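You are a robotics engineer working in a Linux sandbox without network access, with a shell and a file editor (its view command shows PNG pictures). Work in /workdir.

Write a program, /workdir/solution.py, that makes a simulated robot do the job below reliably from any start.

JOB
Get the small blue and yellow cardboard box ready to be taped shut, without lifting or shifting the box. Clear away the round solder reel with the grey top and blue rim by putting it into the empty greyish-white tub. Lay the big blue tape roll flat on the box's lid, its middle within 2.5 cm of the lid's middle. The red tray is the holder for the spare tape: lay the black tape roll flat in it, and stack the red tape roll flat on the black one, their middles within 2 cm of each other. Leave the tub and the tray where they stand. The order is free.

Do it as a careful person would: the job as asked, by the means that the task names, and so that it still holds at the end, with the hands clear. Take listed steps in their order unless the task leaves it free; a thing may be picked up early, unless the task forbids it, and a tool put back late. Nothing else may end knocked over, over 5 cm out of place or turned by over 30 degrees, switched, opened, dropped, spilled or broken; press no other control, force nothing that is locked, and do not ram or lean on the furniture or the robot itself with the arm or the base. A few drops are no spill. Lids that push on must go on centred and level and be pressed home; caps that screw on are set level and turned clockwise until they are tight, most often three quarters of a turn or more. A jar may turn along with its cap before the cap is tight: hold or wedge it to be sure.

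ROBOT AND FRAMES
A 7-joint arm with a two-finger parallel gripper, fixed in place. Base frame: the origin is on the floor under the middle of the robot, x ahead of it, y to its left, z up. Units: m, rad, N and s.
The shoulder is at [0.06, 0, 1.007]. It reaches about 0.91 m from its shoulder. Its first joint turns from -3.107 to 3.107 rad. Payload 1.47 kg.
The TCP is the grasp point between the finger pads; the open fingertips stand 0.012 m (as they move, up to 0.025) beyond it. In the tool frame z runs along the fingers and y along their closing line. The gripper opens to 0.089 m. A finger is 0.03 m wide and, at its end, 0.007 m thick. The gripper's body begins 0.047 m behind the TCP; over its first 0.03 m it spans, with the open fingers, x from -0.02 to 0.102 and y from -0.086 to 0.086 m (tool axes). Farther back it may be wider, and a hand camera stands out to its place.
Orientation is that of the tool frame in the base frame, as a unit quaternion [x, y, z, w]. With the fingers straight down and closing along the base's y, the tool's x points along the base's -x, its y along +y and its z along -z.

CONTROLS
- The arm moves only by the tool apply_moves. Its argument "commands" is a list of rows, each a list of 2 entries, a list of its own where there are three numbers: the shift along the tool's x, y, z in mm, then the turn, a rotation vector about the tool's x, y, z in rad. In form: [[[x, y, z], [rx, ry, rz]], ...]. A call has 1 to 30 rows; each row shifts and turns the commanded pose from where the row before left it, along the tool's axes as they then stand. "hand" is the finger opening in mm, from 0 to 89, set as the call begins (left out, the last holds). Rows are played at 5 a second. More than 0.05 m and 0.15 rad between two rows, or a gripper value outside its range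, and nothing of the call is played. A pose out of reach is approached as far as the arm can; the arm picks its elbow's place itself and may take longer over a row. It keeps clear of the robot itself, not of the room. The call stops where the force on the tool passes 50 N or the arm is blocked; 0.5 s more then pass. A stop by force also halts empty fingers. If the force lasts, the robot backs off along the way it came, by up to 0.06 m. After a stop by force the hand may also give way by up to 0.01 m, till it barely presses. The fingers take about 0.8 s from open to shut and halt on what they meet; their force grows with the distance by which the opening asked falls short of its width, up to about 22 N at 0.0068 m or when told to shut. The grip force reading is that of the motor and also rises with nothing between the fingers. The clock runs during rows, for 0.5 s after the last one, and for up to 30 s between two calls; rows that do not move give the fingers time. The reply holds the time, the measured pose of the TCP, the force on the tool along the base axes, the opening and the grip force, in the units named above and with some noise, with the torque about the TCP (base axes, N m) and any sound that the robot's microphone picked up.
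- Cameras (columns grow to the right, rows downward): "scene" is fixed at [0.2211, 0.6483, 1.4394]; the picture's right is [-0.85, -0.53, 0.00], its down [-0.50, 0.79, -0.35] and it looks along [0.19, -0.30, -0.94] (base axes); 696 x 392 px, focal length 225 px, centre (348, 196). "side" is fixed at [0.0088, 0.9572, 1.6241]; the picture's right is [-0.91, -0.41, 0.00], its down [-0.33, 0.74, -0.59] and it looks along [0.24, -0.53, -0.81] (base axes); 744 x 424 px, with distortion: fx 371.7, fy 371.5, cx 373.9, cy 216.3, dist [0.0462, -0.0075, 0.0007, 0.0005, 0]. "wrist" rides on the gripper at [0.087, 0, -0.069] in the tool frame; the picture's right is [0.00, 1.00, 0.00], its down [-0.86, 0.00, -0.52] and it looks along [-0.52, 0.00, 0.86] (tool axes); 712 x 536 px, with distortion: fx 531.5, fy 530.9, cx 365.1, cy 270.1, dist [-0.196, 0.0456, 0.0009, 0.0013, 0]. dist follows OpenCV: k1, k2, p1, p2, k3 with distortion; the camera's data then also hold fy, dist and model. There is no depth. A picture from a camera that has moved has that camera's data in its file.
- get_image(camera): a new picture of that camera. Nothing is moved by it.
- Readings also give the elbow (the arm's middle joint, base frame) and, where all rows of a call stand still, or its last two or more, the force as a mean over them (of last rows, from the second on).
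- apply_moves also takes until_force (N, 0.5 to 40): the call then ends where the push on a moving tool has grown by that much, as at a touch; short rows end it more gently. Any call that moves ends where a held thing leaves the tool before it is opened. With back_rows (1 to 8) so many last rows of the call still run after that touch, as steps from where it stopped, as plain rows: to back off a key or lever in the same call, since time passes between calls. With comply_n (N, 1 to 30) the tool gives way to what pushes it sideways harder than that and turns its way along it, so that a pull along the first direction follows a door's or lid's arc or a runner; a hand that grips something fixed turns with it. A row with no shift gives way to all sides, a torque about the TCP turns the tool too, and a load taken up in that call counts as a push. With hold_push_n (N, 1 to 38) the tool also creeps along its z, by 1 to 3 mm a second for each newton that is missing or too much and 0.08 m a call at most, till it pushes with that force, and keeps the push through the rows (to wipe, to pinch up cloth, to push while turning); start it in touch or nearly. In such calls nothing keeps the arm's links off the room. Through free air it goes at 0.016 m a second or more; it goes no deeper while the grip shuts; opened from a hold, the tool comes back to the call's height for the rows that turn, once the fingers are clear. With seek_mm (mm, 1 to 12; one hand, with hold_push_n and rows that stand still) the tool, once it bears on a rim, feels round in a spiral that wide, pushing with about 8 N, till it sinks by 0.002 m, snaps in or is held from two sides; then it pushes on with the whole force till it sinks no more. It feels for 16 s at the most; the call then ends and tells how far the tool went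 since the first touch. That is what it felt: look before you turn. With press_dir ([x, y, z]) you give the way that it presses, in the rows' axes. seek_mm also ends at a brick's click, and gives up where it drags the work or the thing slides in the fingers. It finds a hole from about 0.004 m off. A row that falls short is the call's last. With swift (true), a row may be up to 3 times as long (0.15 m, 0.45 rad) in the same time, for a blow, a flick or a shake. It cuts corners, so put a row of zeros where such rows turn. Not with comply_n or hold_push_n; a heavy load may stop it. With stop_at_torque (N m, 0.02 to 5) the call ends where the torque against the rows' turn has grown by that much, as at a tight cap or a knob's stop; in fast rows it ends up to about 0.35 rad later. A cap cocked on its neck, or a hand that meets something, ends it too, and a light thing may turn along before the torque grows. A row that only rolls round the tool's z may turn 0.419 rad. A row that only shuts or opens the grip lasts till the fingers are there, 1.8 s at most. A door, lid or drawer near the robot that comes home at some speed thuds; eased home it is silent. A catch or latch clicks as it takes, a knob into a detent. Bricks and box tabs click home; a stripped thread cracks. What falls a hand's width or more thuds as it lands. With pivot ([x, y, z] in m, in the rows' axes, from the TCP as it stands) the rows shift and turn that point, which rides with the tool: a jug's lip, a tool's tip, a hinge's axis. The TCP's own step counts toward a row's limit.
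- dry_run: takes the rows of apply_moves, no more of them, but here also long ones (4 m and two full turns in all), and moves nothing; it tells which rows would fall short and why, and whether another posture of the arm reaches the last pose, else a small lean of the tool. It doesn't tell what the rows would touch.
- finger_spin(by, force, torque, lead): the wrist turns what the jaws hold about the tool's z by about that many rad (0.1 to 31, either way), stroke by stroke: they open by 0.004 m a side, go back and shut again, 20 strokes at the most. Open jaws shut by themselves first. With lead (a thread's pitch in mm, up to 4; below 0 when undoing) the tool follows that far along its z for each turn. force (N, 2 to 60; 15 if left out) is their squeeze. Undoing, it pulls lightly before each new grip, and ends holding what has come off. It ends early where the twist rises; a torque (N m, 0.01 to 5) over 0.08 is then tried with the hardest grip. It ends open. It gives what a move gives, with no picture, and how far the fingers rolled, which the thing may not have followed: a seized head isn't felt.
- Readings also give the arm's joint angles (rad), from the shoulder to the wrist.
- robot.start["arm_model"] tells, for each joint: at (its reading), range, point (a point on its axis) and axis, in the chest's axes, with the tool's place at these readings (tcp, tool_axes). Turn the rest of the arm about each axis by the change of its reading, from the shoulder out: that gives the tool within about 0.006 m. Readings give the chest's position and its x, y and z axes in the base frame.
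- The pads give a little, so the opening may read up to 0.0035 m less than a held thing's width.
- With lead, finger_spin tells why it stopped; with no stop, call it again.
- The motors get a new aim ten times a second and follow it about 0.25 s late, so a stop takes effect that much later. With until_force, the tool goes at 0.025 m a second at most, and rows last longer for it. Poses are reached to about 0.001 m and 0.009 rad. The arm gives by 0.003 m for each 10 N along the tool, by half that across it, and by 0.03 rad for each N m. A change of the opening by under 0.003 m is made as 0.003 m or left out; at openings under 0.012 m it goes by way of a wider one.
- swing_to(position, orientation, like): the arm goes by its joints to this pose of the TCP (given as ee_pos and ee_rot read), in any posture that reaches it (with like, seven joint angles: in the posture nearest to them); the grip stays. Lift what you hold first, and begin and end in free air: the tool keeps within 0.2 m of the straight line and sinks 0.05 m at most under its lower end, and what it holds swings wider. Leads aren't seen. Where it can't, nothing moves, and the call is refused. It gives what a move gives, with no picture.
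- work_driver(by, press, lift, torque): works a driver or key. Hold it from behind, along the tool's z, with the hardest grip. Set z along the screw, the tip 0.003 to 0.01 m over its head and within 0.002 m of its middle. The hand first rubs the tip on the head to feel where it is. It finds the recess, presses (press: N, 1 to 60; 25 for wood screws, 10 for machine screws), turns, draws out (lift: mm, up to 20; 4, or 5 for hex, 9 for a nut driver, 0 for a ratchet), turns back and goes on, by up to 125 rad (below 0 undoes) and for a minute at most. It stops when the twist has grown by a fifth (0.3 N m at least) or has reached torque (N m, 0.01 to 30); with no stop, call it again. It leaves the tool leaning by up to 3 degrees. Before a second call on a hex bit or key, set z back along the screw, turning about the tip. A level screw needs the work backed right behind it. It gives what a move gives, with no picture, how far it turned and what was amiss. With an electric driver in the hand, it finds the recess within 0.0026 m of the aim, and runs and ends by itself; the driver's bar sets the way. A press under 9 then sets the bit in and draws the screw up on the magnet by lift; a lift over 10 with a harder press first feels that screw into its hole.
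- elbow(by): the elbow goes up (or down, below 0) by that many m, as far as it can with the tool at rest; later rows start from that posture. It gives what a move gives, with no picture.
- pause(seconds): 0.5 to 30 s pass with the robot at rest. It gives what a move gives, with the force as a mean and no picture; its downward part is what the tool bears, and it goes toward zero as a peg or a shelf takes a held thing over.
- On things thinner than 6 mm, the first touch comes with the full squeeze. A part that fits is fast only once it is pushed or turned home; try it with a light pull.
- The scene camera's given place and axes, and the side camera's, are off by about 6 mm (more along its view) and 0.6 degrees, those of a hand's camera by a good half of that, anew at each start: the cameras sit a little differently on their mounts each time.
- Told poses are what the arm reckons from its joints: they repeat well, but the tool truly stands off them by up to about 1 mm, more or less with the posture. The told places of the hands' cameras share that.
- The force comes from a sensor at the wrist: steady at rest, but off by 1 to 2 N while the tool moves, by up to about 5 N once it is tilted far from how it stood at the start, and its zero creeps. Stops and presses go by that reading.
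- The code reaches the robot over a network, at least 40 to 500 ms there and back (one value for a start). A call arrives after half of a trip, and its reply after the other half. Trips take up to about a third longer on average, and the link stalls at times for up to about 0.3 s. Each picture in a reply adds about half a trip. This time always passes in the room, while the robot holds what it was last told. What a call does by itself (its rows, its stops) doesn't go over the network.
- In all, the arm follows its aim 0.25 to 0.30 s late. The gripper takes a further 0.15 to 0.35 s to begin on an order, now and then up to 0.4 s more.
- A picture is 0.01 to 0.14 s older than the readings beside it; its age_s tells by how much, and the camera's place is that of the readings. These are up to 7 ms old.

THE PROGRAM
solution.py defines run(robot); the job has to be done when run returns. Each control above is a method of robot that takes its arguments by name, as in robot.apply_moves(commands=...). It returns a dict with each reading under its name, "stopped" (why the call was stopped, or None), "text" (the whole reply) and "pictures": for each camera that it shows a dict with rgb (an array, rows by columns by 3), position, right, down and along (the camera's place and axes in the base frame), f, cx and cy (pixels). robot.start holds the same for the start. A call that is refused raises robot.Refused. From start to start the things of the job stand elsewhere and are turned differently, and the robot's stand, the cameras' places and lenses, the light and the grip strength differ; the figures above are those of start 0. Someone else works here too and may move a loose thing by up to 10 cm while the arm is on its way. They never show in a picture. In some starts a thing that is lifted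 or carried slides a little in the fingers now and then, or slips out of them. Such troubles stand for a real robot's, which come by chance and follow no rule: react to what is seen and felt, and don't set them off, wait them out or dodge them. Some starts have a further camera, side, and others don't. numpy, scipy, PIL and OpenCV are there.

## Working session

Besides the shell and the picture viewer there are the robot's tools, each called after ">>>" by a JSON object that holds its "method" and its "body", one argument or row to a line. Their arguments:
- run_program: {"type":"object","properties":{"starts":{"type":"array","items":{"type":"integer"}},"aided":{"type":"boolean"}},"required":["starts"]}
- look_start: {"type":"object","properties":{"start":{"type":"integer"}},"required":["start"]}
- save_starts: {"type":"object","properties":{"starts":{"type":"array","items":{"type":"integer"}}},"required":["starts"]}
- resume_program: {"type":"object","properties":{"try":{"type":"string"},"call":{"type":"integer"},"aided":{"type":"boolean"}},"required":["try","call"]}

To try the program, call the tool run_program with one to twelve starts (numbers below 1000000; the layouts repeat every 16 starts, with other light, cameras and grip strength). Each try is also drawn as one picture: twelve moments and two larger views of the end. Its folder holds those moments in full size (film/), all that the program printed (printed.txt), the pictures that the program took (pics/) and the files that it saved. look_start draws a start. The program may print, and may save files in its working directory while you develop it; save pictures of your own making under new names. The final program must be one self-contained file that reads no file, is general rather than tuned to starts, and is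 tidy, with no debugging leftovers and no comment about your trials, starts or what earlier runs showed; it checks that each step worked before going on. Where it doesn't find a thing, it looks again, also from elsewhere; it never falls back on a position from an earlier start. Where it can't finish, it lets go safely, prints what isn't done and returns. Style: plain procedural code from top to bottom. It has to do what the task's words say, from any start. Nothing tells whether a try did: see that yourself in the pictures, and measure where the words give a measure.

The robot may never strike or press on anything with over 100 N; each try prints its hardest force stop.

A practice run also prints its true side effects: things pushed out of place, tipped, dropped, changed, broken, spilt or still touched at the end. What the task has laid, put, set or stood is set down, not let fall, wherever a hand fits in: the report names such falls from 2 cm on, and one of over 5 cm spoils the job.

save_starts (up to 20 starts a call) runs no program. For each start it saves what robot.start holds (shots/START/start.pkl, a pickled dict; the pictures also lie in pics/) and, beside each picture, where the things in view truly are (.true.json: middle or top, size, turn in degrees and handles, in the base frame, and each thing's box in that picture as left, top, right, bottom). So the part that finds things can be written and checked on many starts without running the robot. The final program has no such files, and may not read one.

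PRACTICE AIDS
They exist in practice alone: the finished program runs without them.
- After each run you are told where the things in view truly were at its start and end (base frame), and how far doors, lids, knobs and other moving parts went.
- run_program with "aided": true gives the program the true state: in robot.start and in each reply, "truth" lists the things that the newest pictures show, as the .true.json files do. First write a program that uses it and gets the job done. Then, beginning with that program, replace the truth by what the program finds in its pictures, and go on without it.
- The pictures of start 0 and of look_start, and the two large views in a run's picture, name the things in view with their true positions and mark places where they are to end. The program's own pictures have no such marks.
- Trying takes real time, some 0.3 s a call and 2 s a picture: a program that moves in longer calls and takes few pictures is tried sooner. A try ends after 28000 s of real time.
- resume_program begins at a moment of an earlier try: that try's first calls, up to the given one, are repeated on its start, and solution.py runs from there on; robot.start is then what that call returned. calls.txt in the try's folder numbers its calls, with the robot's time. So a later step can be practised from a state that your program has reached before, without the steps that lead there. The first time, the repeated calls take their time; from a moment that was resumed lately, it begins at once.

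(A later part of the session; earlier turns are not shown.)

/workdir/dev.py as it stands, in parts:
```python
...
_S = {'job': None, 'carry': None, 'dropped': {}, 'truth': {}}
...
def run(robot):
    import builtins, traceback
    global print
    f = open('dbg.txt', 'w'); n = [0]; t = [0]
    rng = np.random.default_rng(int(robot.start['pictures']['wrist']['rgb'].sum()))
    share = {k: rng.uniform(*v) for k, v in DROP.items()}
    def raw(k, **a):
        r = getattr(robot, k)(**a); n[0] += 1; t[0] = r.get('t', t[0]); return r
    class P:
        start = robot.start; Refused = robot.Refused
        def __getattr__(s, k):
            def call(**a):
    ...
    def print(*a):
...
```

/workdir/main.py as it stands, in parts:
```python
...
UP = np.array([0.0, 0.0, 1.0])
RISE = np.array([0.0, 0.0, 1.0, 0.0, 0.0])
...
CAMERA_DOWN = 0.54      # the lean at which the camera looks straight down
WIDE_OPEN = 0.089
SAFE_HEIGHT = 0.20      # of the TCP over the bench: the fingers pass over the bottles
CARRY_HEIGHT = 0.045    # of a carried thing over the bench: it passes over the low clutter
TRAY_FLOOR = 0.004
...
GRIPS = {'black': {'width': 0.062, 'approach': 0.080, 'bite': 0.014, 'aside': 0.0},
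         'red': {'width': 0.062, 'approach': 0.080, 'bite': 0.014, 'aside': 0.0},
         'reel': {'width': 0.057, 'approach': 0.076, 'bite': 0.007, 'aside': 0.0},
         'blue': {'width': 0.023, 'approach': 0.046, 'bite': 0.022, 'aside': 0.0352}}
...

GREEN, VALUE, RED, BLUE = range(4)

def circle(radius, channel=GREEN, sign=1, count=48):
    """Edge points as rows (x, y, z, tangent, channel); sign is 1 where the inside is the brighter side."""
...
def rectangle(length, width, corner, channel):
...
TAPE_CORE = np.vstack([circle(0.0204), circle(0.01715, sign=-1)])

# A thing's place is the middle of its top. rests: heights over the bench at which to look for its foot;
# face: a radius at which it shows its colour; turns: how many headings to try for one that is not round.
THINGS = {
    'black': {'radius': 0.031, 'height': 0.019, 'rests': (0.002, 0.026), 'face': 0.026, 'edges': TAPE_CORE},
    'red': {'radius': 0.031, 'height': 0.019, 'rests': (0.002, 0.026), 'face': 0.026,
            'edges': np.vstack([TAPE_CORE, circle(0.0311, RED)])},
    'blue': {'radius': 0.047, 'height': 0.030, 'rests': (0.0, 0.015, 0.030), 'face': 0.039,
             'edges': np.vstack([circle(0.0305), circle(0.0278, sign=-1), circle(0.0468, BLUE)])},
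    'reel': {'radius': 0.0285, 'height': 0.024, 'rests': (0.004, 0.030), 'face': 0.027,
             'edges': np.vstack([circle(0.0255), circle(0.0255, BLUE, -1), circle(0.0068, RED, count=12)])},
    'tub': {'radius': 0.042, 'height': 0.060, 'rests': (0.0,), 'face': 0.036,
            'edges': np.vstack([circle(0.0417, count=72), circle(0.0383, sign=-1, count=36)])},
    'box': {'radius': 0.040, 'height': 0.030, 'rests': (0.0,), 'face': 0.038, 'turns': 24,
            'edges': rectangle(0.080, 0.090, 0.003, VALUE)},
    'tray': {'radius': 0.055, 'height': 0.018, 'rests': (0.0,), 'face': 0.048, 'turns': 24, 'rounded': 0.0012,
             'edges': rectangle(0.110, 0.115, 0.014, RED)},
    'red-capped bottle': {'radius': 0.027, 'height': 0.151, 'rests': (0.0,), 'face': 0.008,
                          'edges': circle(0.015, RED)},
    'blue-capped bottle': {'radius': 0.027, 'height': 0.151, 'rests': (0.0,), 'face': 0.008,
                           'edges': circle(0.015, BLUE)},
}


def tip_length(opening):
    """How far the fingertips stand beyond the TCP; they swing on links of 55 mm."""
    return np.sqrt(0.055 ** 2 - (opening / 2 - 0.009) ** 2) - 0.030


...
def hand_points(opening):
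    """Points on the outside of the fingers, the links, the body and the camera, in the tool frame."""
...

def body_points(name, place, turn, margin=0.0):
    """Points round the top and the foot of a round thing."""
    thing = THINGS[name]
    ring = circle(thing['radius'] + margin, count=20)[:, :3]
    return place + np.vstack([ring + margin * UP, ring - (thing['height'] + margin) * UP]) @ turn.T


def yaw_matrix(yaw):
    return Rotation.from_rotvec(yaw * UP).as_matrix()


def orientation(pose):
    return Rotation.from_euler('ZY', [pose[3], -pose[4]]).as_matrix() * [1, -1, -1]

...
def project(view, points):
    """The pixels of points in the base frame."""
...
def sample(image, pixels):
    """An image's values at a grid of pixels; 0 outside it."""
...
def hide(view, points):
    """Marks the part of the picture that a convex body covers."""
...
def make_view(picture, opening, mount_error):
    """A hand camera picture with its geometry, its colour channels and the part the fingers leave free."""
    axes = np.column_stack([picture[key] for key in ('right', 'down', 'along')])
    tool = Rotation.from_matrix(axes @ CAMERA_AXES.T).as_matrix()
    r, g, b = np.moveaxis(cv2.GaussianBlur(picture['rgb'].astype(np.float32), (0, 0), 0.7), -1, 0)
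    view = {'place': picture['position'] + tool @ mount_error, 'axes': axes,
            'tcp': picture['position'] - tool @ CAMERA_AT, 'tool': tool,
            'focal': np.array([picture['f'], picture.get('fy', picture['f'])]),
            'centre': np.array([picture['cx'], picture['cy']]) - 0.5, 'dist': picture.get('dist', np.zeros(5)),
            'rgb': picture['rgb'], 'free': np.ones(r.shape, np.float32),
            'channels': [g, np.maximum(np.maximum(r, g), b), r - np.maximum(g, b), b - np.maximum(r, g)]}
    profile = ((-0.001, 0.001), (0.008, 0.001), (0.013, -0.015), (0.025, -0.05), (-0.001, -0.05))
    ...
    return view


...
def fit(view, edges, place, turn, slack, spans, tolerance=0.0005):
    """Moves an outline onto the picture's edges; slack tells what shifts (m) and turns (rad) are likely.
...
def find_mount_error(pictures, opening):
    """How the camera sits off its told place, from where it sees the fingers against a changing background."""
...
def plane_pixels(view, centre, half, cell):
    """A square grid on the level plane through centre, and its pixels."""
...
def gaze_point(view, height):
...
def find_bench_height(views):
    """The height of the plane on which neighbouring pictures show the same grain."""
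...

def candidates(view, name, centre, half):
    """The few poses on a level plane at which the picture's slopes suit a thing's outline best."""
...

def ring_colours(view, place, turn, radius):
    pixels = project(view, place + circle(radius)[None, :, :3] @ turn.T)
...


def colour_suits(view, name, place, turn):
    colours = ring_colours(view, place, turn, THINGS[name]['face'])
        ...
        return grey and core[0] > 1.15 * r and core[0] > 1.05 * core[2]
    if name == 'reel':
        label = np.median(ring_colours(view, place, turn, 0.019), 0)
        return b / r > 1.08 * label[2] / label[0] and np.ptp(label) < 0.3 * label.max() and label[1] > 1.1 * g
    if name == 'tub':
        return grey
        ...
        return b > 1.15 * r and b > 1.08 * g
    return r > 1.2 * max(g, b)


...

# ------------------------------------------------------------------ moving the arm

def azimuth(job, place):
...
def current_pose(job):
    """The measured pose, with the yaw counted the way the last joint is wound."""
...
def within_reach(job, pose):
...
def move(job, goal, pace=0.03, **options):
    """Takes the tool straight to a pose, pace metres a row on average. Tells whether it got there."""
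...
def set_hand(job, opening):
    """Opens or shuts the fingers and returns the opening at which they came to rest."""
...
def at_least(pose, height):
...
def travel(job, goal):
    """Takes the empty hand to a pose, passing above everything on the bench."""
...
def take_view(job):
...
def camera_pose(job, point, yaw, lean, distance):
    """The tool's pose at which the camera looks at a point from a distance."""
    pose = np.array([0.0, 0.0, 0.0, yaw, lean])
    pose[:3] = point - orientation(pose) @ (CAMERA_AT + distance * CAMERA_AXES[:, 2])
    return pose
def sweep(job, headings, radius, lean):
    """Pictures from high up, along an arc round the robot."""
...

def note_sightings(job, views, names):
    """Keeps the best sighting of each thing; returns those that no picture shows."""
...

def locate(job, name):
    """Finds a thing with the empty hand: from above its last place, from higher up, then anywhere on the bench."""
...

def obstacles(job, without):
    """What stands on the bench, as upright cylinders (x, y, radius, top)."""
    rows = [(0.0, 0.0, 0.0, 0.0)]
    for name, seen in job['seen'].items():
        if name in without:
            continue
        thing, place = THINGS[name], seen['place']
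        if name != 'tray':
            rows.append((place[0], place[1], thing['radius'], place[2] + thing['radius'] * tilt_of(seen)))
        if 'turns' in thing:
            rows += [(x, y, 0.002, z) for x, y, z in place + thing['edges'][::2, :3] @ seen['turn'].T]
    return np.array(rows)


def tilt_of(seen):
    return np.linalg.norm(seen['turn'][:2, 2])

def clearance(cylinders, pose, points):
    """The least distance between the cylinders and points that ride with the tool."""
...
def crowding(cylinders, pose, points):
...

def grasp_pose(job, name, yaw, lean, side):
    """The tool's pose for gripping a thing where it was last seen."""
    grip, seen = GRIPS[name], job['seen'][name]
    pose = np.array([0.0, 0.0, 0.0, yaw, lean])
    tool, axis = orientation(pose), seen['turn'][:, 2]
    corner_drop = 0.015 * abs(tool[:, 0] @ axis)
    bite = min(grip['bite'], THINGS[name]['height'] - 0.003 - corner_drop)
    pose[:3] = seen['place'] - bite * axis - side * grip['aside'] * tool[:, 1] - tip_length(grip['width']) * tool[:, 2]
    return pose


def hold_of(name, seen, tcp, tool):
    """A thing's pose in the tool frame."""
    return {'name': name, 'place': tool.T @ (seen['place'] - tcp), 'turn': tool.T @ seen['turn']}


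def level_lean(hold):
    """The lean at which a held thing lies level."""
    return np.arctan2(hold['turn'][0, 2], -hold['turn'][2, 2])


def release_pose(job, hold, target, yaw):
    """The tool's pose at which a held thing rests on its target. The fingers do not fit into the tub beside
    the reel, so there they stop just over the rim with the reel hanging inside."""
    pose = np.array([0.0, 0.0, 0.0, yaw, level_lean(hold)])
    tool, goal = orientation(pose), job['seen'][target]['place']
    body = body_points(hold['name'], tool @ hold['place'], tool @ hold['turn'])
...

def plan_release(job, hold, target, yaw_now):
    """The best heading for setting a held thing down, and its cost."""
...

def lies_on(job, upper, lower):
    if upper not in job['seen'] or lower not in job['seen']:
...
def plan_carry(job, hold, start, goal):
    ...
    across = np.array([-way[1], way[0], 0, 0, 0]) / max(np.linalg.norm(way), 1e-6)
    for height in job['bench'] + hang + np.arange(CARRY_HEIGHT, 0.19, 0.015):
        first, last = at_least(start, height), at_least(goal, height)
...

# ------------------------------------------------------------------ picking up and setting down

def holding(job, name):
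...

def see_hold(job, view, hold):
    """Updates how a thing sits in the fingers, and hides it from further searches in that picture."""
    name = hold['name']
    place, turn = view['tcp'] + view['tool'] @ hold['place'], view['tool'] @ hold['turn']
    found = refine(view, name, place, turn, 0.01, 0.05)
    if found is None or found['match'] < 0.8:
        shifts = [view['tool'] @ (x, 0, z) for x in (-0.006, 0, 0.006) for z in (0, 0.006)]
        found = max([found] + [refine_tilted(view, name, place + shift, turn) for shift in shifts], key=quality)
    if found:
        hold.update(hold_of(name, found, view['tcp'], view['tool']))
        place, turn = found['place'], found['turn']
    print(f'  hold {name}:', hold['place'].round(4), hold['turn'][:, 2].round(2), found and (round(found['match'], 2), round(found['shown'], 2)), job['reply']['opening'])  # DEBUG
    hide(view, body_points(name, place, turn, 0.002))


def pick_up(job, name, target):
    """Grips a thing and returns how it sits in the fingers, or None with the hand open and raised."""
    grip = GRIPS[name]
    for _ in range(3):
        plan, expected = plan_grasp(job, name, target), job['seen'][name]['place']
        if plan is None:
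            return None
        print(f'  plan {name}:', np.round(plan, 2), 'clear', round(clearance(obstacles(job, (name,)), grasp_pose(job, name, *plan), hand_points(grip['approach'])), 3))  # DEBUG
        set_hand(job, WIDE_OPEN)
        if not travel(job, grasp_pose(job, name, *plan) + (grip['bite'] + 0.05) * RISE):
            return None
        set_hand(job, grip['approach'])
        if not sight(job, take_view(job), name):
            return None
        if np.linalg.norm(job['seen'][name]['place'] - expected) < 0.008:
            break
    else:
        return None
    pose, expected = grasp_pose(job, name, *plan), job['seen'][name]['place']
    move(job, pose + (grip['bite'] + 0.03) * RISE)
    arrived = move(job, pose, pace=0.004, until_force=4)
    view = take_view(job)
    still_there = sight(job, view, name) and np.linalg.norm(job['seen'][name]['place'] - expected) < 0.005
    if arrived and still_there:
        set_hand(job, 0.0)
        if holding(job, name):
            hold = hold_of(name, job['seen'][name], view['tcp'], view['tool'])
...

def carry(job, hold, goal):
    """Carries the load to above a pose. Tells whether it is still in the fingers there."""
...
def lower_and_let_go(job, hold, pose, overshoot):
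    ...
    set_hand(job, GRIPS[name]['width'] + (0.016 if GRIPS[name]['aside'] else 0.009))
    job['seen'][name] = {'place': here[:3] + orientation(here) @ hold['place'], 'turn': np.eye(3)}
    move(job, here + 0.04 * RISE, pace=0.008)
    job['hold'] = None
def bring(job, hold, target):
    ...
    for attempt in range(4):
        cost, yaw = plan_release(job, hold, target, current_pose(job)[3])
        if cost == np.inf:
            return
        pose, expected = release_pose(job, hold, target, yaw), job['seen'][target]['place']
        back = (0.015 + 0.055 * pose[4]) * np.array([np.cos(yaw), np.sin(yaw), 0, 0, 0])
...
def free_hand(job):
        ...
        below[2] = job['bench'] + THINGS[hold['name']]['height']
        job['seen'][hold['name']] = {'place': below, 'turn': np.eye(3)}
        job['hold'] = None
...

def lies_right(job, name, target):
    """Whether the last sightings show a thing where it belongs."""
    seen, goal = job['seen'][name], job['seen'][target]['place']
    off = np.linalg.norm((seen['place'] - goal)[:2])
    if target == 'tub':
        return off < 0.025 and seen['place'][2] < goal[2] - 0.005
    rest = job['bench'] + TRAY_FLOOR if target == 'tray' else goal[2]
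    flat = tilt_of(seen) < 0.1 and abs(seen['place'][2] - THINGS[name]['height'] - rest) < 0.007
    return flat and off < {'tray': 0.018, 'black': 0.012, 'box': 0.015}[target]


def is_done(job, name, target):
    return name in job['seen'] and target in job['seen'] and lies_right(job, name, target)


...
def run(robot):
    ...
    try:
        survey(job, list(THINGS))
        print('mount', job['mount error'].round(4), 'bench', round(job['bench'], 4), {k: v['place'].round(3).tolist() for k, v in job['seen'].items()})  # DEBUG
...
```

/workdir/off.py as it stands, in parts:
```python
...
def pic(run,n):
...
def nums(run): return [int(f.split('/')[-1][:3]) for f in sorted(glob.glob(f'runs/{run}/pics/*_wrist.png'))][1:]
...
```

View /workdir/tmp/mm.png

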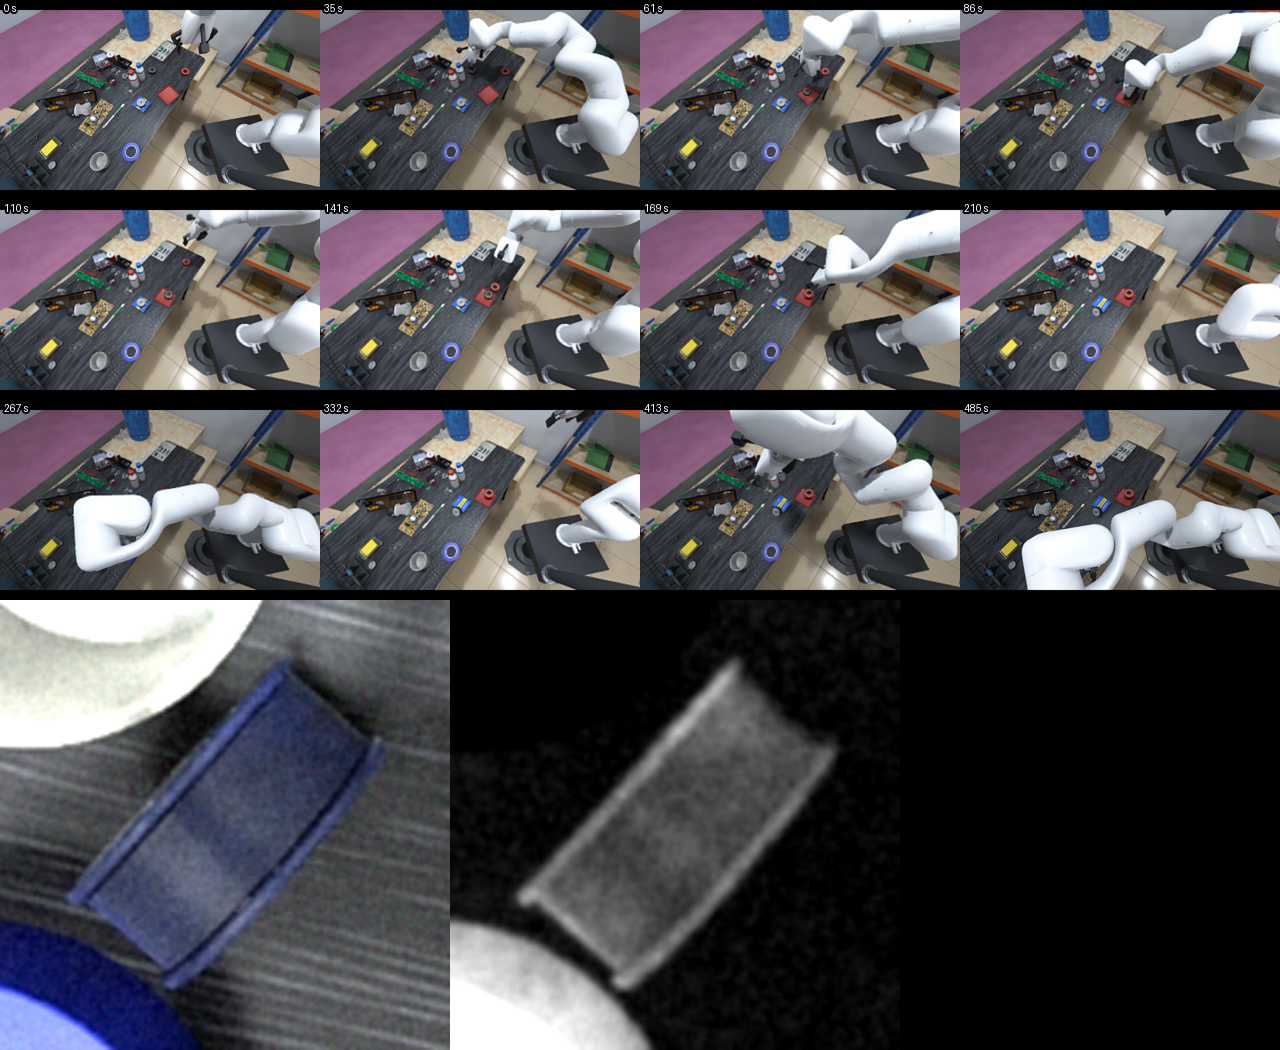

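```bash
cd /workdir && cp main.py tmp/main_v2.py && python - <<'E'
s=open('main.py').read()
def rep(old,new,cnt=1):
    global s
    assert s.count(old)>=1,old
    if cnt==1: assert s.count(old)==1,old
    s=s.replace(old,new)
def block(start,end,new):
    global s
    a=s.index(start); b=s.index(end,a)
    s=s[:a]+new+s[b:]

rep("GREEN, VALUE, RED, BLUE = range(4)","GREEN, VALUE, RED, BLUE, COOL = range(5)")
rep("""'channels': [g, np.maximum(np.maximum(r, g), b), r - np.maximum(g, b), b - np.maximum(r, g)]}""",
    """'channels': [g, np.maximum(np.maximum(r, g), b), r - np.maximum(g, b), b - np.maximum(r, g), b - r]}""")
block("# A thing's place is the middle of its top.","def tip_length",'''# A thing's place is the middle of its top. rests: heights over the bench at which to look for its foot;
# face: a radius at which it shows its colour; slop: how far its edges may lie off the outline.
THINGS = {
    'black': {'radius': 0.031, 'height': 0.019, 'rests': (0.002, 0.026), 'face': 0.026, 'edges': TAPE_CORE},
    'red': {'radius': 0.031, 'height': 0.019, 'rests': (0.002, 0.026), 'face': 0.026,
            'edges': np.vstack([TAPE_CORE, circle(0.0311, RED)])},
    'blue': {'radius': 0.047, 'height': 0.030, 'rests': (0.0, 0.015, 0.030), 'face': 0.039,
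             'edges': np.vstack([circle(0.0305), circle(0.0278, sign=-1), circle(0.0468, BLUE)])},
    'reel': {'radius': 0.0285, 'height': 0.024, 'rests': (0.004, 0.030), 'face': 0.027,
             'edges': np.vstack([circle(0.0255), circle(0.0255, BLUE, -1), circle(0.0068, RED, count=12)])},
    'tumbled reel': {'radius': 0.028, 'height': 0.024, 'rests': (0.004, 0.020), 'face': 0.027, 'slop': 0.0015},
    'tub': {'radius': 0.042, 'height': 0.060, 'rests': (0.0,), 'face': 0.036,
            'edges': np.vstack([circle(0.0417, count=72), circle(0.0383, sign=-1, count=36)])},
    'box': {'radius': 0.040, 'height': 0.030, 'rests': (0.0,), 'face': 0.038, 'cornered': True,
            'edges': rectangle(0.080, 0.090, 0.003, VALUE)},
    'tray': {'radius': 0.055, 'height': 0.018, 'rests': (0.0,), 'face': 0.048, 'cornered': True, 'slop': 0.0012,
             'edges': rectangle(0.110, 0.115, 0.014, RED)},
    'red-capped bottle': {'radius': 0.027, 'height': 0.151, 'rests': (0.0,), 'face': 0.008, 'slop': 0.001,
                          'edges': circle(0.015, RED)},
    'blue-capped bottle': {'radius': 0.027, 'height': 0.151, 'rests': (0.0,), 'face': 0.008, 'slop': 0.001,
                           'edges': circle(0.015, COOL)},
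}


''')
block("def body_points(","def yaw_matrix",'''def body_points(name, place, turn, margin=0.0):
    """Points round the top and the foot of a thing."""
    thing = THINGS[name]
    ring = (thing['edges'] if 'cornered' in thing else circle(thing['radius'], count=24))[:, :3]
    ring = ring * (1 + margin / thing['radius'])
    return place + np.vstack([ring + margin * UP, ring - (thing['height'] + margin) * UP]) @ turn.T


def tipped_turns(*tilts):
    return [Rotation.from_rotvec(tilt * way[:3]).as_matrix() for tilt in tilts for way in circle(1.0, count=14)]


''')
block("def candidates(","def ring_colours",'''def outline(view, look, place, turn):
    """The edges to look for: those on a thing's top, or the silhouette of a reel that does not show its label."""
    if 'edges' in THINGS[look]:
        return THINGS[look]['edges']
    rims = body_points(look, np.zeros(3), np.eye(3))
    pixels = project(view, place + rims @ turn.T).astype(np.float32)
    hull = cv2.convexHull(pixels, clockwise=True, returnPoints=False)[:, 0]
    corners = rims[np.r_[hull, hull[0]]]
    way = np.r_[0, np.cumsum(np.linalg.norm(np.diff(corners, axis=0), axis=1))]
    points = np.column_stack([np.interp(np.linspace(0, way[-1], 73), way, column) for column in corners.T])
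    along = np.diff(points, axis=0)
    return np.column_stack([points[:-1] + along / 2, along / np.linalg.norm(along, axis=1)[:, None], [BLUE] * 72])


def candidates(view, look, centre, half, turns, count):
    """The poses on a level plane at which the picture's slopes suit a thing's outline best."""
    cell = 0.0015 if len(turns) == 1 or half < 0.2 else 0.003
    size = int(1.6 * THINGS[look]['radius'] / cell) + 2
    grid, pixels = plane_pixels(view, centre, half + size * cell, cell)
    free = cv2.erode(sample(view['free'], pixels), np.ones((3, 3))) > 0.99
    blur = 0.5 * cell * view['focal'][0] / max(view['place'][2] - centre[2], 0.05)
    ray = centre - view['place']
    flatten = np.eye(3) - np.outer(UP, ray / ray[2])
    outlines = [outline(view, look, centre, turn) for turn in turns]
    scores = np.zeros((len(turns), *free.shape), np.float32)
    for channel in np.unique(outlines[0][:, 6]).astype(int):
        flat = sample(cv2.GaussianBlur(view['channels'][channel], (0, 0), blur), pixels)
        slopes = np.array([cv2.Sobel(flat, cv2.CV_32F, 1 - k, k) / 4 for k in (0, 1)])
        slopes *= free / np.sqrt((slopes ** 2).sum(0) + 15 ** 2)
        for score, turn, every in zip(scores, turns, outlines):
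            edges = every[every[:, 6] == channel]
            cells = np.clip(np.round(edges[:, :3] @ turn.T @ flatten / cell).astype(int), -size, size) + size
            bright = np.cross(UP, edges[:, 3:6] @ turn.T @ flatten)
            bright /= len(every) * np.maximum(np.linalg.norm(bright, axis=1, keepdims=True), 0.5)
            for k in (0, 1):
                kernel = np.zeros((2 * size + 1, 2 * size + 1), np.float32)
                np.add.at(kernel, (cells[:, 1], cells[:, 0]), bright[:, k])
                score += cv2.filter2D(slopes[k], -1, kernel, borderType=cv2.BORDER_CONSTANT)
    scores *= np.abs(grid - centre).max(-1) <= half
    found = []
    while len(found) < count and scores.max() > 0.12:
        index, row, column = np.unravel_index(scores.argmax(), scores.shape)
        found.append((grid[row, column], turns[index]))
        apart = np.linalg.norm(grid - grid[row, column], axis=2)
        scores[index if half < 0.02 else slice(None), apart < 0.009 + half * (half < 0.02)] = 0
    return found


''')
block("def colour_suits(","# ------------------------------------------------------------------ moving the arm",'''def is_grey(colour):
    return np.ptp(colour) < 0.25 * colour.max() + 6


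def colour_suits(view, look, place, turn):
    colours = ring_colours(view, place, turn, THINGS[look]['face'])
    r, g, b = face = np.median(colours, 0)
    if look == 'black':
        core = np.median(ring_colours(view, place, turn, 0.0188), 0)
        return is_grey(face) and core[0] > 1.15 * r and core[0] > 1.05 * core[2]
    if look == 'reel':
        label = np.median(ring_colours(view, place, turn, 0.019), 0)
        return b / r > 1.08 * label[2] / label[0] and np.ptp(label) < 0.3 * label.max() and label[1] > 1.1 * g
    if look == 'tub':
        return is_grey(face)
    if look == 'box':
        return np.mean((colours[:, 2] > 1.25 * colours[:, 0]) | (colours[:, 2] > 245)) > 0.3
    if look.endswith('bottle'):
        shoulder = np.median(ring_colours(view, place - 0.032 * UP, turn, 0.022), 0)
        if not is_grey(shoulder) or shoulder[1] < 1.15 * np.median(view['channels'][GREEN]):
            return False
    return r > 1.2 * max(g, b) if look.startswith('red') else b > 1.15 * r and b > 1.05 * g


def refine(view, look, place, turn, lift=0.005, tilt=0.0):
    """Fits a thing near a guessed pose. Returns a sighting, or None if the picture does not bear it out."""
    thing = THINGS[look]
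    scale = view['focal'][0] / np.linalg.norm(place - view['place'])
    spans = np.maximum(scale * np.array([0.004, 0.003, 0.002, 0.0015, 0.001, 0.0007]), 2)
    slack = [0.01, 0.01, lift, tilt, tilt, 0.2 * ('cornered' in thing)]
    for stage in (spans,) if 'edges' in thing else (spans[:3], spans[2:]):
        edges = outline(view, look, place, turn)
        place, turn, match, shown = fit(view, edges, place, turn, slack, stage, thing.get('slop', 0.0005))
    if match < (0.75 if tilt else 0.62) or shown < 0.3 or not colour_suits(view, look, place, turn):
        return None
    return {'look': look, 'place': place, 'turn': turn, 'match': match, 'shown': shown, 'view': view}


def tilt_of(seen):
    return np.linalg.norm(seen['turn'][:2, 2])


def quality(seen):
    return seen['match'] * np.sqrt(seen['shown']) - 0.1 * (tilt_of(seen) > 0.1) if seen else 0.0


def detect(view, look, bench, near, half, tipped=()):
    """The sightings of a thing in one picture, lying flat or else tipped in one of the given ways."""
    thing, found = THINGS[look], []
    for rest in thing['rests']:
        height = bench + rest + thing['height']
        centre = gaze_point(view, height) if near is None else np.array([near[0], near[1], height])
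        if tipped:
            for place, _ in candidates(view, look, centre, half, tipped, 2):
                found += [refine(view, look, *guess, 0.008, 0.2)
                          for guess in candidates(view, look, place, 0.012, tipped, 6)]
        elif 'cornered' in thing:
            turns = [yaw_matrix(yaw) for yaw in np.linspace(0, np.pi, 24, endpoint=False)]
            found += [refine(view, look, place, turn @ yaw_matrix(extra))
                      for place, turn in candidates(view, look, centre, half, turns, 3) for extra in (0, np.pi / 2)]
        else:
            found += [refine(view, look, *guess) for guess in candidates(view, look, centre, half, [np.eye(3)], 3)]
    return [seen for seen in found if seen]


''')
block("def note_sightings(","def locate(",'''def view_for(job, view, look):
    """A tumbled reel is only a blue patch, so the other coloured things are hidden from the search for it."""
    if look == 'tumbled reel':
        view = dict(view, free=view['free'].copy())
        for name, seen in job['seen'].items():
            if name not in ('reel', 'tub'):
                hide(view, body_points(name, seen['place'], seen['turn'], 0.002))
    return view


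def search(job, view, name, near=None, half=0.38, thorough=True):
    """The sightings of a thing in one picture. What may have fallen is also looked for tipped and tumbled."""
    found = detect(view, name, job['bench'], near, half)
    fallen = [(name, tipped_turns(0.3, 0.6, 0.9))] * (name in GRIPS)
    fallen += [('tumbled reel', [np.eye(3)] + tipped_turns(0.4, 0.8, 1.2, np.pi / 2))] * (name == 'reel')
    for look, turns in fallen:
        if thorough and not any(seen['match'] > 0.8 for seen in found):
            found += detect(view_for(job, view, look), look, job['bench'], near, half, turns)
    return found


def note_sightings(job, views, names, thorough):
    """Keeps for each thing the sighting that the pictures bear out best; returns those that none shows."""
    missing = []
    for name in names:
        each = [max(search(job, view, name, thorough=thorough), key=quality, default=None) for view in views]
        good = [seen for seen in each if quality(seen) > 0.55]
        if good:
            job['seen'][name] = max(good, key=lambda seen: quality(seen) + sum(
                quality(other) for other in good if np.linalg.norm(other['place'] - seen['place']) < 0.03))
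        else:
            missing.append(name)
    return missing


def survey(job, names):
    """Looks over the bench for some things, from further places while any is missing."""
    set_hand(job, WIDE_OPEN)
    for headings, radius, lean in (((15, 40, 65, 90), 0.56, CAMERA_DOWN), ((0, 28, 52, 78, 104), 0.70, 0.65),
                                   ((-10, 12, 32, 54, 76, 98, 120), 0.45, 0.50)):
        pictures = sweep(job, headings, radius, lean)
        first = 'mount error' not in job
        if first:
            job['mount error'] = find_mount_error(pictures, job['reply']['opening'])
        views = [make_view(picture, job['reply']['opening'], job['mount error']) for picture in pictures]
        if first:
            job['bench'] = find_bench_height(views)
        names = note_sightings(job, views, names, thorough=not first)
        if not names:
            break
    for name in names:
        job['seen'].pop(name, None)


def sight(job, view, name):
    """Looks for a thing in a close picture, where it was last seen and round about, and keeps what is found.
    One picture leaves open which way a thing is tipped, so the picture before has a say."""
    last = job['seen'][name]
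    found = refine(view_for(job, view, last['look']), last['look'], last['place'], last['turn'])
    if found is None or found['match'] < 0.85:
        options = [found] * bool(found) + search(job, view, name, last['place'], 0.15)
        found = max(options, default=None, key=lambda seen: quality(seen) + 0.3 * quality(
            refine(last.get('view', view), seen['look'], seen['place'], seen['turn'])))
    if found:
        job['seen'][name] = found
    print(f'  sight {name}:', found and (found['look'][:4], found['place'].round(4), found['turn'][:, 2].round(2), round(found['match'], 2), round(found['shown'], 2)))  # DEBUG
    return found


''')
block("def obstacles(","def clearance(",'''def obstacles(job, without):
    """What stands on the bench, as upright cylinders (x, y, radius, top)."""
    rows = [(0.0, 0.0, 0.0, 0.0)]
    for name, seen in job['seen'].items():
        if name in without:
            continue
        thing, body = THINGS[name], body_points(name, seen['place'], seen['turn'])
        if name != 'tray':
            rows.append((*body.mean(0)[:2], thing['radius'], body[:, 2].max()))
        if 'cornered' in thing:
            rows += [(x, y, 0.003, z) for x, y, z in body[:len(body) // 2:2]]
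    return np.array(rows)


''')
block("def grasp_pose(","def release_pose(",'''def grasp_pose(job, name, yaw, lean, side):
    """The tool's pose for gripping a thing where it was last seen; a tipped one is taken just below its middle."""
    grip, seen = GRIPS[name], job['seen'][name]
    pose = np.array([0.0, 0.0, 0.0, yaw, lean])
    tool, body = orientation(pose), body_points(name, seen['place'], seen['turn'])
    tips = body.mean(0) - 0.006 * UP if tilt_of(seen) > 0.15 else seen['place'] - grip['bite'] * UP
    tips[2] = max(tips[2], body[:, 2].min() + 0.003 + 0.015 * np.sin(lean))
    pose[:3] = tips - side * grip['aside'] * tool[:, 1] - tip_length(grip['width']) * tool[:, 2]
    return pose


def hold_of(name, seen, tcp, tool):
    """A thing's pose in the tool frame."""
    return {'name': name, 'look': seen['look'], 'place': tool.T @ (seen['place'] - tcp), 'turn': tool.T @ seen['turn']}


def level_lean(hold):
    """The lean at which a held thing lies level."""
    return np.arctan2(hold['turn'][0, 2], -hold['turn'][2, 2])


''')
rep("def release_pose(job, hold, target, yaw):","def release_pose(job, hold, target, yaw, lean):")
rep("    pose = np.array([0.0, 0.0, 0.0, yaw, level_lean(hold)])\n","    pose = np.array([0.0, 0.0, 0.0, yaw, lean])\n")
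block("def plan_release(","def lies_on(",'''def can_work_at(job, pose):
    return within_reach(job, pose) and within_reach(job, at_least(pose, job['bench'] + SAFE_HEIGHT))


def plan_release(job, hold, target, yaw_now):
    """The cost, heading and lean of the best pose for setting a held thing down, as level as the reach allows."""
    name, level = hold['name'], level_lean(hold)
    cylinders = obstacles(job, (name, target, 'tray' if target == 'black' else None))
    hand, heading = hand_points(GRIPS[name]['approach']), azimuth(job, job['seen'][target]['place'])
    options = [(np.inf, heading, 0.0)]
    for turn in np.radians(np.arange(-120, 121, 15)):
        for lean in np.arange(np.clip(level, -0.1, 0.65), 0.7, 0.1):
            pose = release_pose(job, hold, target, heading + turn, lean)
            if can_work_at(job, pose):
                cost = 0.4 * abs(turn) + 0.1 * abs(pose[3] - yaw_now) + 15 * min(abs(lean - level), 0.5)
                options.append((cost + crowding(cylinders, pose, hand), pose[3], lean))
                break
    return min(options)


def plan_grasp(job, name, target):
    """The heading, lean and side for a grip that is in reach and clear of the neighbours at both ends."""
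    seen, grip = job['seen'][name], GRIPS[name]
    cylinders = obstacles(job, (name, 'box' if name == 'reel' and lies_on(job, name, 'box') else None))
    heading = azimuth(job, seen['place'])
    pads = [(x, y, tip_length(grip['width'])) for x in np.linspace(-0.015, 0.015, 5)
            for y in np.outer((-0.5, 0.5), np.linspace(grip['width'] + 0.004, grip['approach'], 3)).flat]
    hand = np.vstack([hand_points(grip['approach']), pads])
    options = []
    for side in (-1, 1) if grip['aside'] else (0,):
        for lean in np.arange(0.0, 0.66, 0.05):
            for turn in np.radians(np.arange(-140, 141, 10)):
                pose = grasp_pose(job, name, heading + turn, lean, side)
                if can_work_at(job, pose):
                    cost = 0.4 * abs(turn) + (3 + 2 * abs(turn)) * lean + crowding(cylinders, pose, hand)
                    cost += 30 * abs(orientation(pose)[:, 1] @ seen['turn'][:, 2])
                    cost += sum(2 * np.cos(pose[3] - yaw) ** 2 for other, yaw in job['failed grips'] if other == name)
                    options.append((cost, pose[3], lean, side))
    best, releases = (np.inf, None), {}
    for cost, yaw, lean, side in sorted(options):
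        if cost >= best[0]:
            break
        pose = grasp_pose(job, name, yaw, lean, side)
        hold = hold_of(name, seen, pose[:3], orientation(pose))
        key = round(level_lean(hold) / 0.05), side
        if key not in releases:
            releases[key] = plan_release(job, hold, target, yaw)[0]
        if cost + releases[key] < best[0]:
            best = (cost + releases[key], (yaw, lean, side))
    return best[1]


''')
block("    for height in job['bench'] + hang","# ------------------------------------------------------------------ picking up",'''    best = (np.inf, [at_least(pose, job['bench'] + SAFE_HEIGHT) for pose in (start, goal)])
    for height in np.arange(CARRY_HEIGHT, 0.19, 0.015):
        first, last = (at_least(pose, job['bench'] + hang + height) for pose in (start, goal))
        middle = (first + last) / 2
        for between in [[]] + [[np.r_[(middle + bow * across)[:3], turned[3:]]]
                               for bow in (0, 0.03, -0.03) for turned in (middle, first, last)]:
            route = [first] + between + [last]
            poses = np.vstack([np.linspace(a, b, 15) for a, b in zip(route, route[1:])])
            if height < best[0] and all(within_reach(job, pose) for pose in poses[1:]):
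                cost = height + 20 * max(0.013 - min(clearance(cylinders, pose, points) for pose in poses), 0)
                if cost < best[0]:
                    best = (cost, route)
    return best[1]


''')
block("def see_hold(","def carry(",'''def see_hold(job, view, hold):
    """Updates how a thing sits in the fingers, and hides it from further searches in that picture."""
    name, look = hold['name'], hold['look']
    place, turn = view['tcp'] + view['tool'] @ hold['place'], view['tool'] @ hold['turn']
    found = refine(view, look, place, turn, 0.01, 0.05)
    if found is None or found['match'] < 0.8:
        slid = [refine(view, look, place + view['tool'] @ (x, 0, z),
                       Rotation.from_rotvec(tilt * view['tool'][:, 1]).as_matrix() @ turn, 0.01, 0.1)
                for x in (-0.008, 0, 0.008) for z in (0, 0.007) for tilt in (-0.4, -0.2, 0, 0.2, 0.4)]
        found = max([found] + slid, key=lambda seen: seen['match'] if seen else 0)
    if found:
        hold.update(hold_of(name, found, view['tcp'], view['tool']))
        place, turn = found['place'], found['turn']
    print(f'  hold {name}:', hold['place'].round(4), hold['turn'][:, 2].round(2), found and (round(found['match'], 2), round(found['shown'], 2)), job['reply']['opening'])  # DEBUG
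    hide(view, body_points(name, place, turn, 0.002))


def as_expected(seen, expected, tolerance):
    return (np.linalg.norm(seen['place'] - expected['place']) < tolerance
            and seen['turn'][:, 2] @ expected['turn'][:, 2] > 0.98)


def pick_up(job, name, target):
    """Grips a thing and returns how it sits in the fingers, or None with the hand open and raised."""
    grip = GRIPS[name]
    for _ in range(4):
        plan, expected = plan_grasp(job, name, target), job['seen'][name]
        if plan is None:
            return None
        print(f'  plan {name}:', np.round(plan, 2), 'clear', round(clearance(obstacles(job, (name,)), grasp_pose(job, name, *plan), hand_points(grip['approach'])), 3))  # DEBUG
        depth = grip['bite'] + THINGS[name]['radius'] * tilt_of(expected)
        set_hand(job, WIDE_OPEN)
        if not travel(job, grasp_pose(job, name, *plan) + (depth + 0.05) * RISE):
            return None
        set_hand(job, grip['approach'])
        if not sight(job, take_view(job), name):
            return None
        if as_expected(job['seen'][name], expected, 0.008):
            break
    else:
        return None
    pose, expected = grasp_pose(job, name, *plan), job['seen'][name]
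    move(job, pose + (depth + 0.03) * RISE)
    arrived = move(job, pose, pace=0.004, until_force=4)
    view = take_view(job)
    still_there = sight(job, view, name) and as_expected(job['seen'][name], expected, 0.005)
    if arrived and still_there:
        set_hand(job, 0.0)
        if holding(job, name):
            hold = hold_of(name, job['seen'][name], view['tcp'], view['tool'])
            hold['place'][1] = plan[2] * grip['aside']
            hold['origin'] = pose
            return hold
        set_hand(job, grip['approach'])
    print('  grip failed', arrived, still_there and 1, job['reply']['opening'], job['reply']['stopped'])  # DEBUG
    if still_there:
        job['failed grips'].append((name, plan[0]))
    move(job, at_least(current_pose(job), job['bench'] + SAFE_HEIGHT))
    return None


''')
rep("""    job['seen'][name] = {'place': here[:3] + orientation(here) @ hold['place'], 'turn': np.eye(3)}
""","""    job['seen'][name] = {'look': name, 'place': here[:3] + orientation(here) @ hold['place'], 'turn': np.eye(3)}
""")
rep("{'place': below, 'turn': np.eye(3)}","{'look': hold['name'], 'place': below, 'turn': np.eye(3)}")
rep("""        cost, yaw = plan_release(job, hold, target, current_pose(job)[3])""","""        cost, yaw, lean = plan_release(job, hold, target, current_pose(job)[3])""")
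rep("pose, expected = release_pose(job, hold, target, yaw), job","pose, expected = release_pose(job, hold, target, yaw, lean), job")
rep("""        view = take_view(job)
        see_hold(job, view, hold)
        if sight(job, view, target) and np.linalg.norm(job['seen'][target]['place'] - expected) < 0.015:
            pose = release_pose(job, hold, target, yaw)
""","""        view, level = take_view(job), level_lean(hold)
        see_hold(job, view, hold)
        confirmed = sight(job, view, target) and np.linalg.norm(job['seen'][target]['place'] - expected) < 0.015
        if confirmed and (abs(level_lean(hold) - level) < 0.06 or attempt > 0):
            pose = release_pose(job, hold, target, yaw, lean)
""")
block("def lies_right(","def is_done(",'''def lies_right(job, name, target):
    """Whether the last sightings show a thing where it belongs."""
    seen, goal = job['seen'][name], job['seen'][target]
    off = (body_points(name, seen['place'], seen['turn']).mean(0) - goal['place']) @ goal['turn']
    if target == 'tub':
        return np.linalg.norm(off[:2]) < 0.025 and off[2] < -0.015
    rest = job['bench'] + TRAY_FLOOR if target == 'tray' else goal['place'][2]
    flat = tilt_of(seen) < 0.1 and abs(seen['place'][2] - THINGS[name]['height'] - rest) < 0.007
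    if target == 'tray':
        return flat and np.abs(off[:2]).max() < 0.028
    return flat and np.linalg.norm(off[:2]) < {'black': 0.012, 'box': 0.015}[target]


''')
rep("survey(job, list(THINGS))","survey(job, [name for name in THINGS if name != 'tumbled reel'])")
open('main.py','w').write(s)
d=open('dev.py').read()
d=d.replace("return r\n    class P:","builtins.print(n[0], np.round(r.get('joint angles', []), 2).tolist(), np.round(current_pose({**_S['job'], 'reply': r}), 2).tolist() if 'ee_pos' in r and 'joint angles' in r else '', file=fj); fj.flush(); return r\n    class P:").replace("n = [0]; t = [0]","fj = open('joints.txt', 'w'); n = [0]; t = [0]")
open('dev.py','w').write(d)
E
cat > tmp/t1.py <<'E'
import sys,time; sys.path.insert(0,'/workdir')
from off import *
np.set_printoptions(legacy='1.25',suppress=True)
def job_for(run):
    P=[pic(run,n) for n in nums(run)[:4]]; me=M.find_mount_error(P,0.0887); V=[M.make_view(p,0.0887,me) for p in P]
    job={'bench':0.72,'seen':{},'mount error':me}
    M.note_sightings(job,V,[n for n in M.THINGS if n!='tumbled reel'],False); return job
if __name__=='__main__':
  for run,ns,near in (('009_start51',(156,159,162,164,167,169),(0.287,0.486)),('009_start52',(150,152,156,158,160,163),(0.315,0.58)),('009_start49',(113,116,119,121,124,126),(0.356,0.494))):
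    job=job_for(run)
    for k,n in enumerate(ns):
        v=M.make_view(pic(run,n),0.0887,job['mount error']); t=time.time()
        F=M.search(job,v,'reel',*((near,0.15) if k<2 else ())); F.sort(key=M.quality,reverse=True)
        print(run,n,round(time.time()-t,1),[(f['look'][:4],f['place'].round(3).tolist(),f['turn'][:,2].round(2).tolist(),round(f['match'],2),round(f['shown'],2)) for f in F[:2]],len(F))
E
python tmp/t1.py
```

```text
009_start51 156 4.2 [('tumb', [0.247, 0.536, 0.749], [0.48, 0.09, 0.87], 0.95, 1.0), ('tumb', [0.242, 0.536, 0.747], [-0.22, 0.04, 0.98], 0.91, 1.0)] 7
009_start51 159 4.2 [('tumb', [0.245, 0.534, 0.754], [0.04, -0.06, 1.0], 1.0, 1.0), ('tumb', [0.243, 0.527, 0.743], [0.05, -0.74, 0.68], 1.0, 1.0)] 13
009_start51 162 6.0 [('tumb', [0.241, 0.532, 0.742], [-0.37, -0.03, 0.93], 0.97, 0.86), ('tumb', [0.239, 0.534, 0.748], [-0.39, 0.11, 0.92], 0.9, 0.83)] 3
009_start51 164 5.7 [('tumb', [0.246, 0.545, 0.745], [0.33, 0.64, 0.69], 0.95, 1.0), ('tumb', [0.236, 0.532, 0.748], [-0.46, -0.37, 0.81], 0.94, 1.0)] 11
009_start51 167 6.1 [] 0
009_start51 169 5.7 [] 0
009_start52 150 2.8 [('reel', [0.302, 0.602, 0.756], [-0.53, 0.51, 0.68], 0.97, 1.0), ('reel', [0.302, 0.602, 0.756], [-0.53, 0.51, 0.68], 0.97, 1.0)] 5
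009_start52 152 2.7 [('reel', [0.302, 0.601, 0.752], [-0.52, 0.51, 0.68], 0.98, 1.0), ('reel', [0.302, 0.601, 0.753], [-0.53, 0.51, 0.68], 0.98, 1.0)] 8
009_start52 156 4.0 [('reel', [0.306, 0.602, 0.751], [-0.54, 0.48, 0.69], 0.97, 1.0), ('reel', [0.306, 0.602, 0.75], [-0.51, 0.49, 0.71], 0.97, 1.0)] 12
009_start52 158 3.9 [('reel', [0.302, 0.602, 0.751], [-0.53, 0.5, 0.68], 0.98, 1.0), ('reel', [0.302, 0.602, 0.75], [-0.52, 0.51, 0.69], 0.97, 1.0)] 7
009_start52 160 5.6 [] 0
009_start52 163 5.7 [] 0
009_start49 113 3.8 [] 0
009_start49 116 3.7 [('tumb', [0.305, 0.497, 0.748], [0.27, -0.96, -0.03], 0.75, 1.0)] 1
009_start49 119 5.2 [] 0
009_start49 121 5.2 [] 0
009_start49 124 5.2 [] 0
009_start49 126 5.1 [] 0
```

```bash
cd /workdir && python - <<'E'
s=open('main.py').read()
def rep(old,new):
    global s
    assert s.count(old)==1,old
    s=s.replace(old,new)
rep("GREEN, VALUE, RED, BLUE, COOL = range(5)","GREEN, VALUE, RED, BLUE, HUE = range(5)")
rep("""r - np.maximum(g, b), b - np.maximum(r, g), b - r]}""","""r - np.maximum(g, b), b - np.maximum(r, g),
                         200 * (b - r) / (b + 25)]}""")
rep("circle(0.015, COOL)","circle(0.015, HUE)")
rep("""    'tumbled reel': {'radius': 0.028, 'height': 0.024, 'rests': (0.004, 0.020), 'face': 0.027, 'slop': 0.0015},
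""","""    'upturned reel': {'radius': 0.0285, 'height': 0.024, 'rests': (0.004, 0.020), 'face': 0.020,
                      'edges': np.vstack([circle(0.0285, VALUE, count=36), circle(0.0285, BLUE, count=36),
                                          circle(0.003, VALUE, -1, count=24)])},
    'standing reel': {'radius': 0.0285, 'height': 0.024, 'rests': (0.005,), 'face': 0.027, 'slop': 0.001},
""")
rep("""    along = np.diff(points, axis=0)
    return np.column_stack([points[:-1] + along / 2, along / np.linalg.norm(along, axis=1)[:, None], [BLUE] * 72])
""","""    along = np.diff(points, axis=0)
    points = points[:-1] + along / 2
    points[np.abs(points[:, 2] + THINGS[look]['height'] / 2) < 0.0105, :2] *= 0.93    # the wire between the flanges
    return np.column_stack([points, along / np.linalg.norm(along, axis=1)[:, None], [HUE] * 72])
""")
rep("or the silhouette of a reel that does not show its label.","or the silhouette of a reel that stands on its rims.")
rep("""A tumbled reel is only a blue patch, so the other coloured things are hidden from the search for it.\"\"\"
    if look == 'tumbled reel':""","""A standing reel is only a blue patch, so the other coloured things are hidden from the search for it.\"\"\"
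    if look == 'standing reel':""")
rep("""    fallen += [('tumbled reel', [np.eye(3)] + tipped_turns(0.4, 0.8, 1.2, np.pi / 2))] * (name == 'reel')
""","""    if name == 'reel':
        fallen += [('upturned reel', []), ('upturned reel', tipped_turns(0.3, 0.6, 0.9)),
                   ('standing reel', tipped_turns(1.2, np.pi / 2))]
""")
rep("if name != 'tumbled reel'])","if not name.endswith(' reel')])")
open('main.py','w').write(s)
E
sed -i "s/n!='tumbled reel'/not n.endswith(' reel')/" tmp/t1.py; python tmp/t1.py
```

```text
009_start51 156 2.7 [('uptu', [0.244, 0.535, 0.744], [0.0, 0.0, 1.0], 0.81, 1.0)] 1
009_start51 159 4.3 [('uptu', [0.244, 0.535, 0.746], [0.0, 0.0, 1.0], 0.74, 1.0), ('uptu', [0.244, 0.535, 0.745], [0.26, -0.23, 0.94], 0.81, 1.0)] 6
009_start51 162 4.0 [('uptu', [0.239, 0.534, 0.747], [0.0, 0.0, 1.0], 0.86, 0.9)] 1
009_start51 164 4.4 [('uptu', [0.243, 0.537, 0.747], [0.0, 0.0, 1.0], 0.86, 1.0)] 1
009_start51 167 4.3 [('uptu', [0.246, 0.538, 0.749], [0.0, 0.0, 1.0], 0.95, 0.69), ('uptu', [0.254, 0.532, 0.763], [0.0, 0.0, 1.0], 0.79, 0.69)] 2
009_start51 169 7.0 [] 0
009_start52 150 2.5 [('reel', [0.302, 0.602, 0.756], [-0.53, 0.51, 0.68], 0.97, 1.0), ('reel', [0.302, 0.602, 0.756], [-0.53, 0.51, 0.68], 0.97, 1.0)] 5
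009_start52 152 2.5 [('reel', [0.302, 0.601, 0.752], [-0.52, 0.51, 0.68], 0.98, 1.0), ('reel', [0.302, 0.601, 0.753], [-0.53, 0.51, 0.68], 0.98, 1.0)] 8
009_start52 156 3.8 [('reel', [0.306, 0.602, 0.751], [-0.54, 0.48, 0.69], 0.97, 1.0), ('reel', [0.306, 0.602, 0.75], [-0.51, 0.49, 0.71], 0.97, 1.0)] 12
009_start52 158 3.8 [('reel', [0.302, 0.602, 0.751], [-0.53, 0.5, 0.68], 0.98, 1.0), ('reel', [0.302, 0.602, 0.75], [-0.52, 0.51, 0.69], 0.97, 1.0)] 7
009_start52 160 7.1 [] 0
009_start52 163 6.9 [] 0
009_start49 113 4.6 [] 0
009_start49 116 4.5 [('stan', [0.297, 0.52, 0.745], [-0.27, 0.96, 0.01], 0.97, 1.0), ('stan', [0.303, 0.497, 0.744], [0.27, -0.96, -0.01], 0.94, 1.0)] 2
009_start49 119 6.8 [] 0
009_start49 121 6.8 [] 0
009_start49 124 6.8 [] 0
009_start49 126 7.1 [] 0
```

```bash
cd /workdir && cat > tmp/t2.py <<'E'
import sys,time; sys.path.insert(0,'/workdir'); sys.path.insert(0,'/workdir/tmp')
from off import *
from t1 import job_for
run='009_start49'; job=job_for(run); ims=[]
for n in (113,116):
    v=M.view_for(job,M.make_view(pic(run,n),0.0887,job['mount error']),'standing reel')
    im=cv2.cvtColor(np.clip(v['channels'][4]*2+40,0,255).astype(np.uint8),cv2.COLOR_GRAY2BGR); im[v['free']<.5]//=3
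    T=M.tipped_turns(1.2,np.pi/2)
    for place,_ in M.candidates(v,'standing reel',np.array([0.356,0.494,0.749]),0.15,T,2):
        for g in M.candidates(v,'standing reel',place,0.012,T,6)[:2]:
            r=M.refine(v,'standing reel',*g,0.008,0.2); print(n,g[0].round(3),g[1][:,2].round(2),r and r['match'])
            e=M.outline(v,'standing reel',*g)
            for u in M.project(v,g[0]+e[:,:3]@g[1].T): cv2.circle(im,tuple(int(x) for x in u.round()),1,(0,0,255),-1)
    ims.append(im)
cv2.imwrite('tmp/mm.png',np.hstack(ims))
E
python tmp/t2.py
```

```text
113 [0.302 0.5   0.749] [ 0.4  -0.84  0.36] None
113 [0.306 0.494 0.749] [ 0.43 -0.9   0.  ] None
113 [0.509 0.358 0.749] [0. 1. 0.] None
113 [0.5   0.353 0.749] [-0.78  0.62  0.  ] None
116 [0.304 0.498 0.749] [ 0.43 -0.9   0.  ] 0.9444444444444444
116 [0.306 0.492 0.749] [ 0.4  -0.84  0.36] None
116 [0.293 0.521 0.749] [-0.43  0.9   0.  ] 0.9722222222222222
116 [0.293 0.522 0.749] [-0.4   0.84  0.36] None
```

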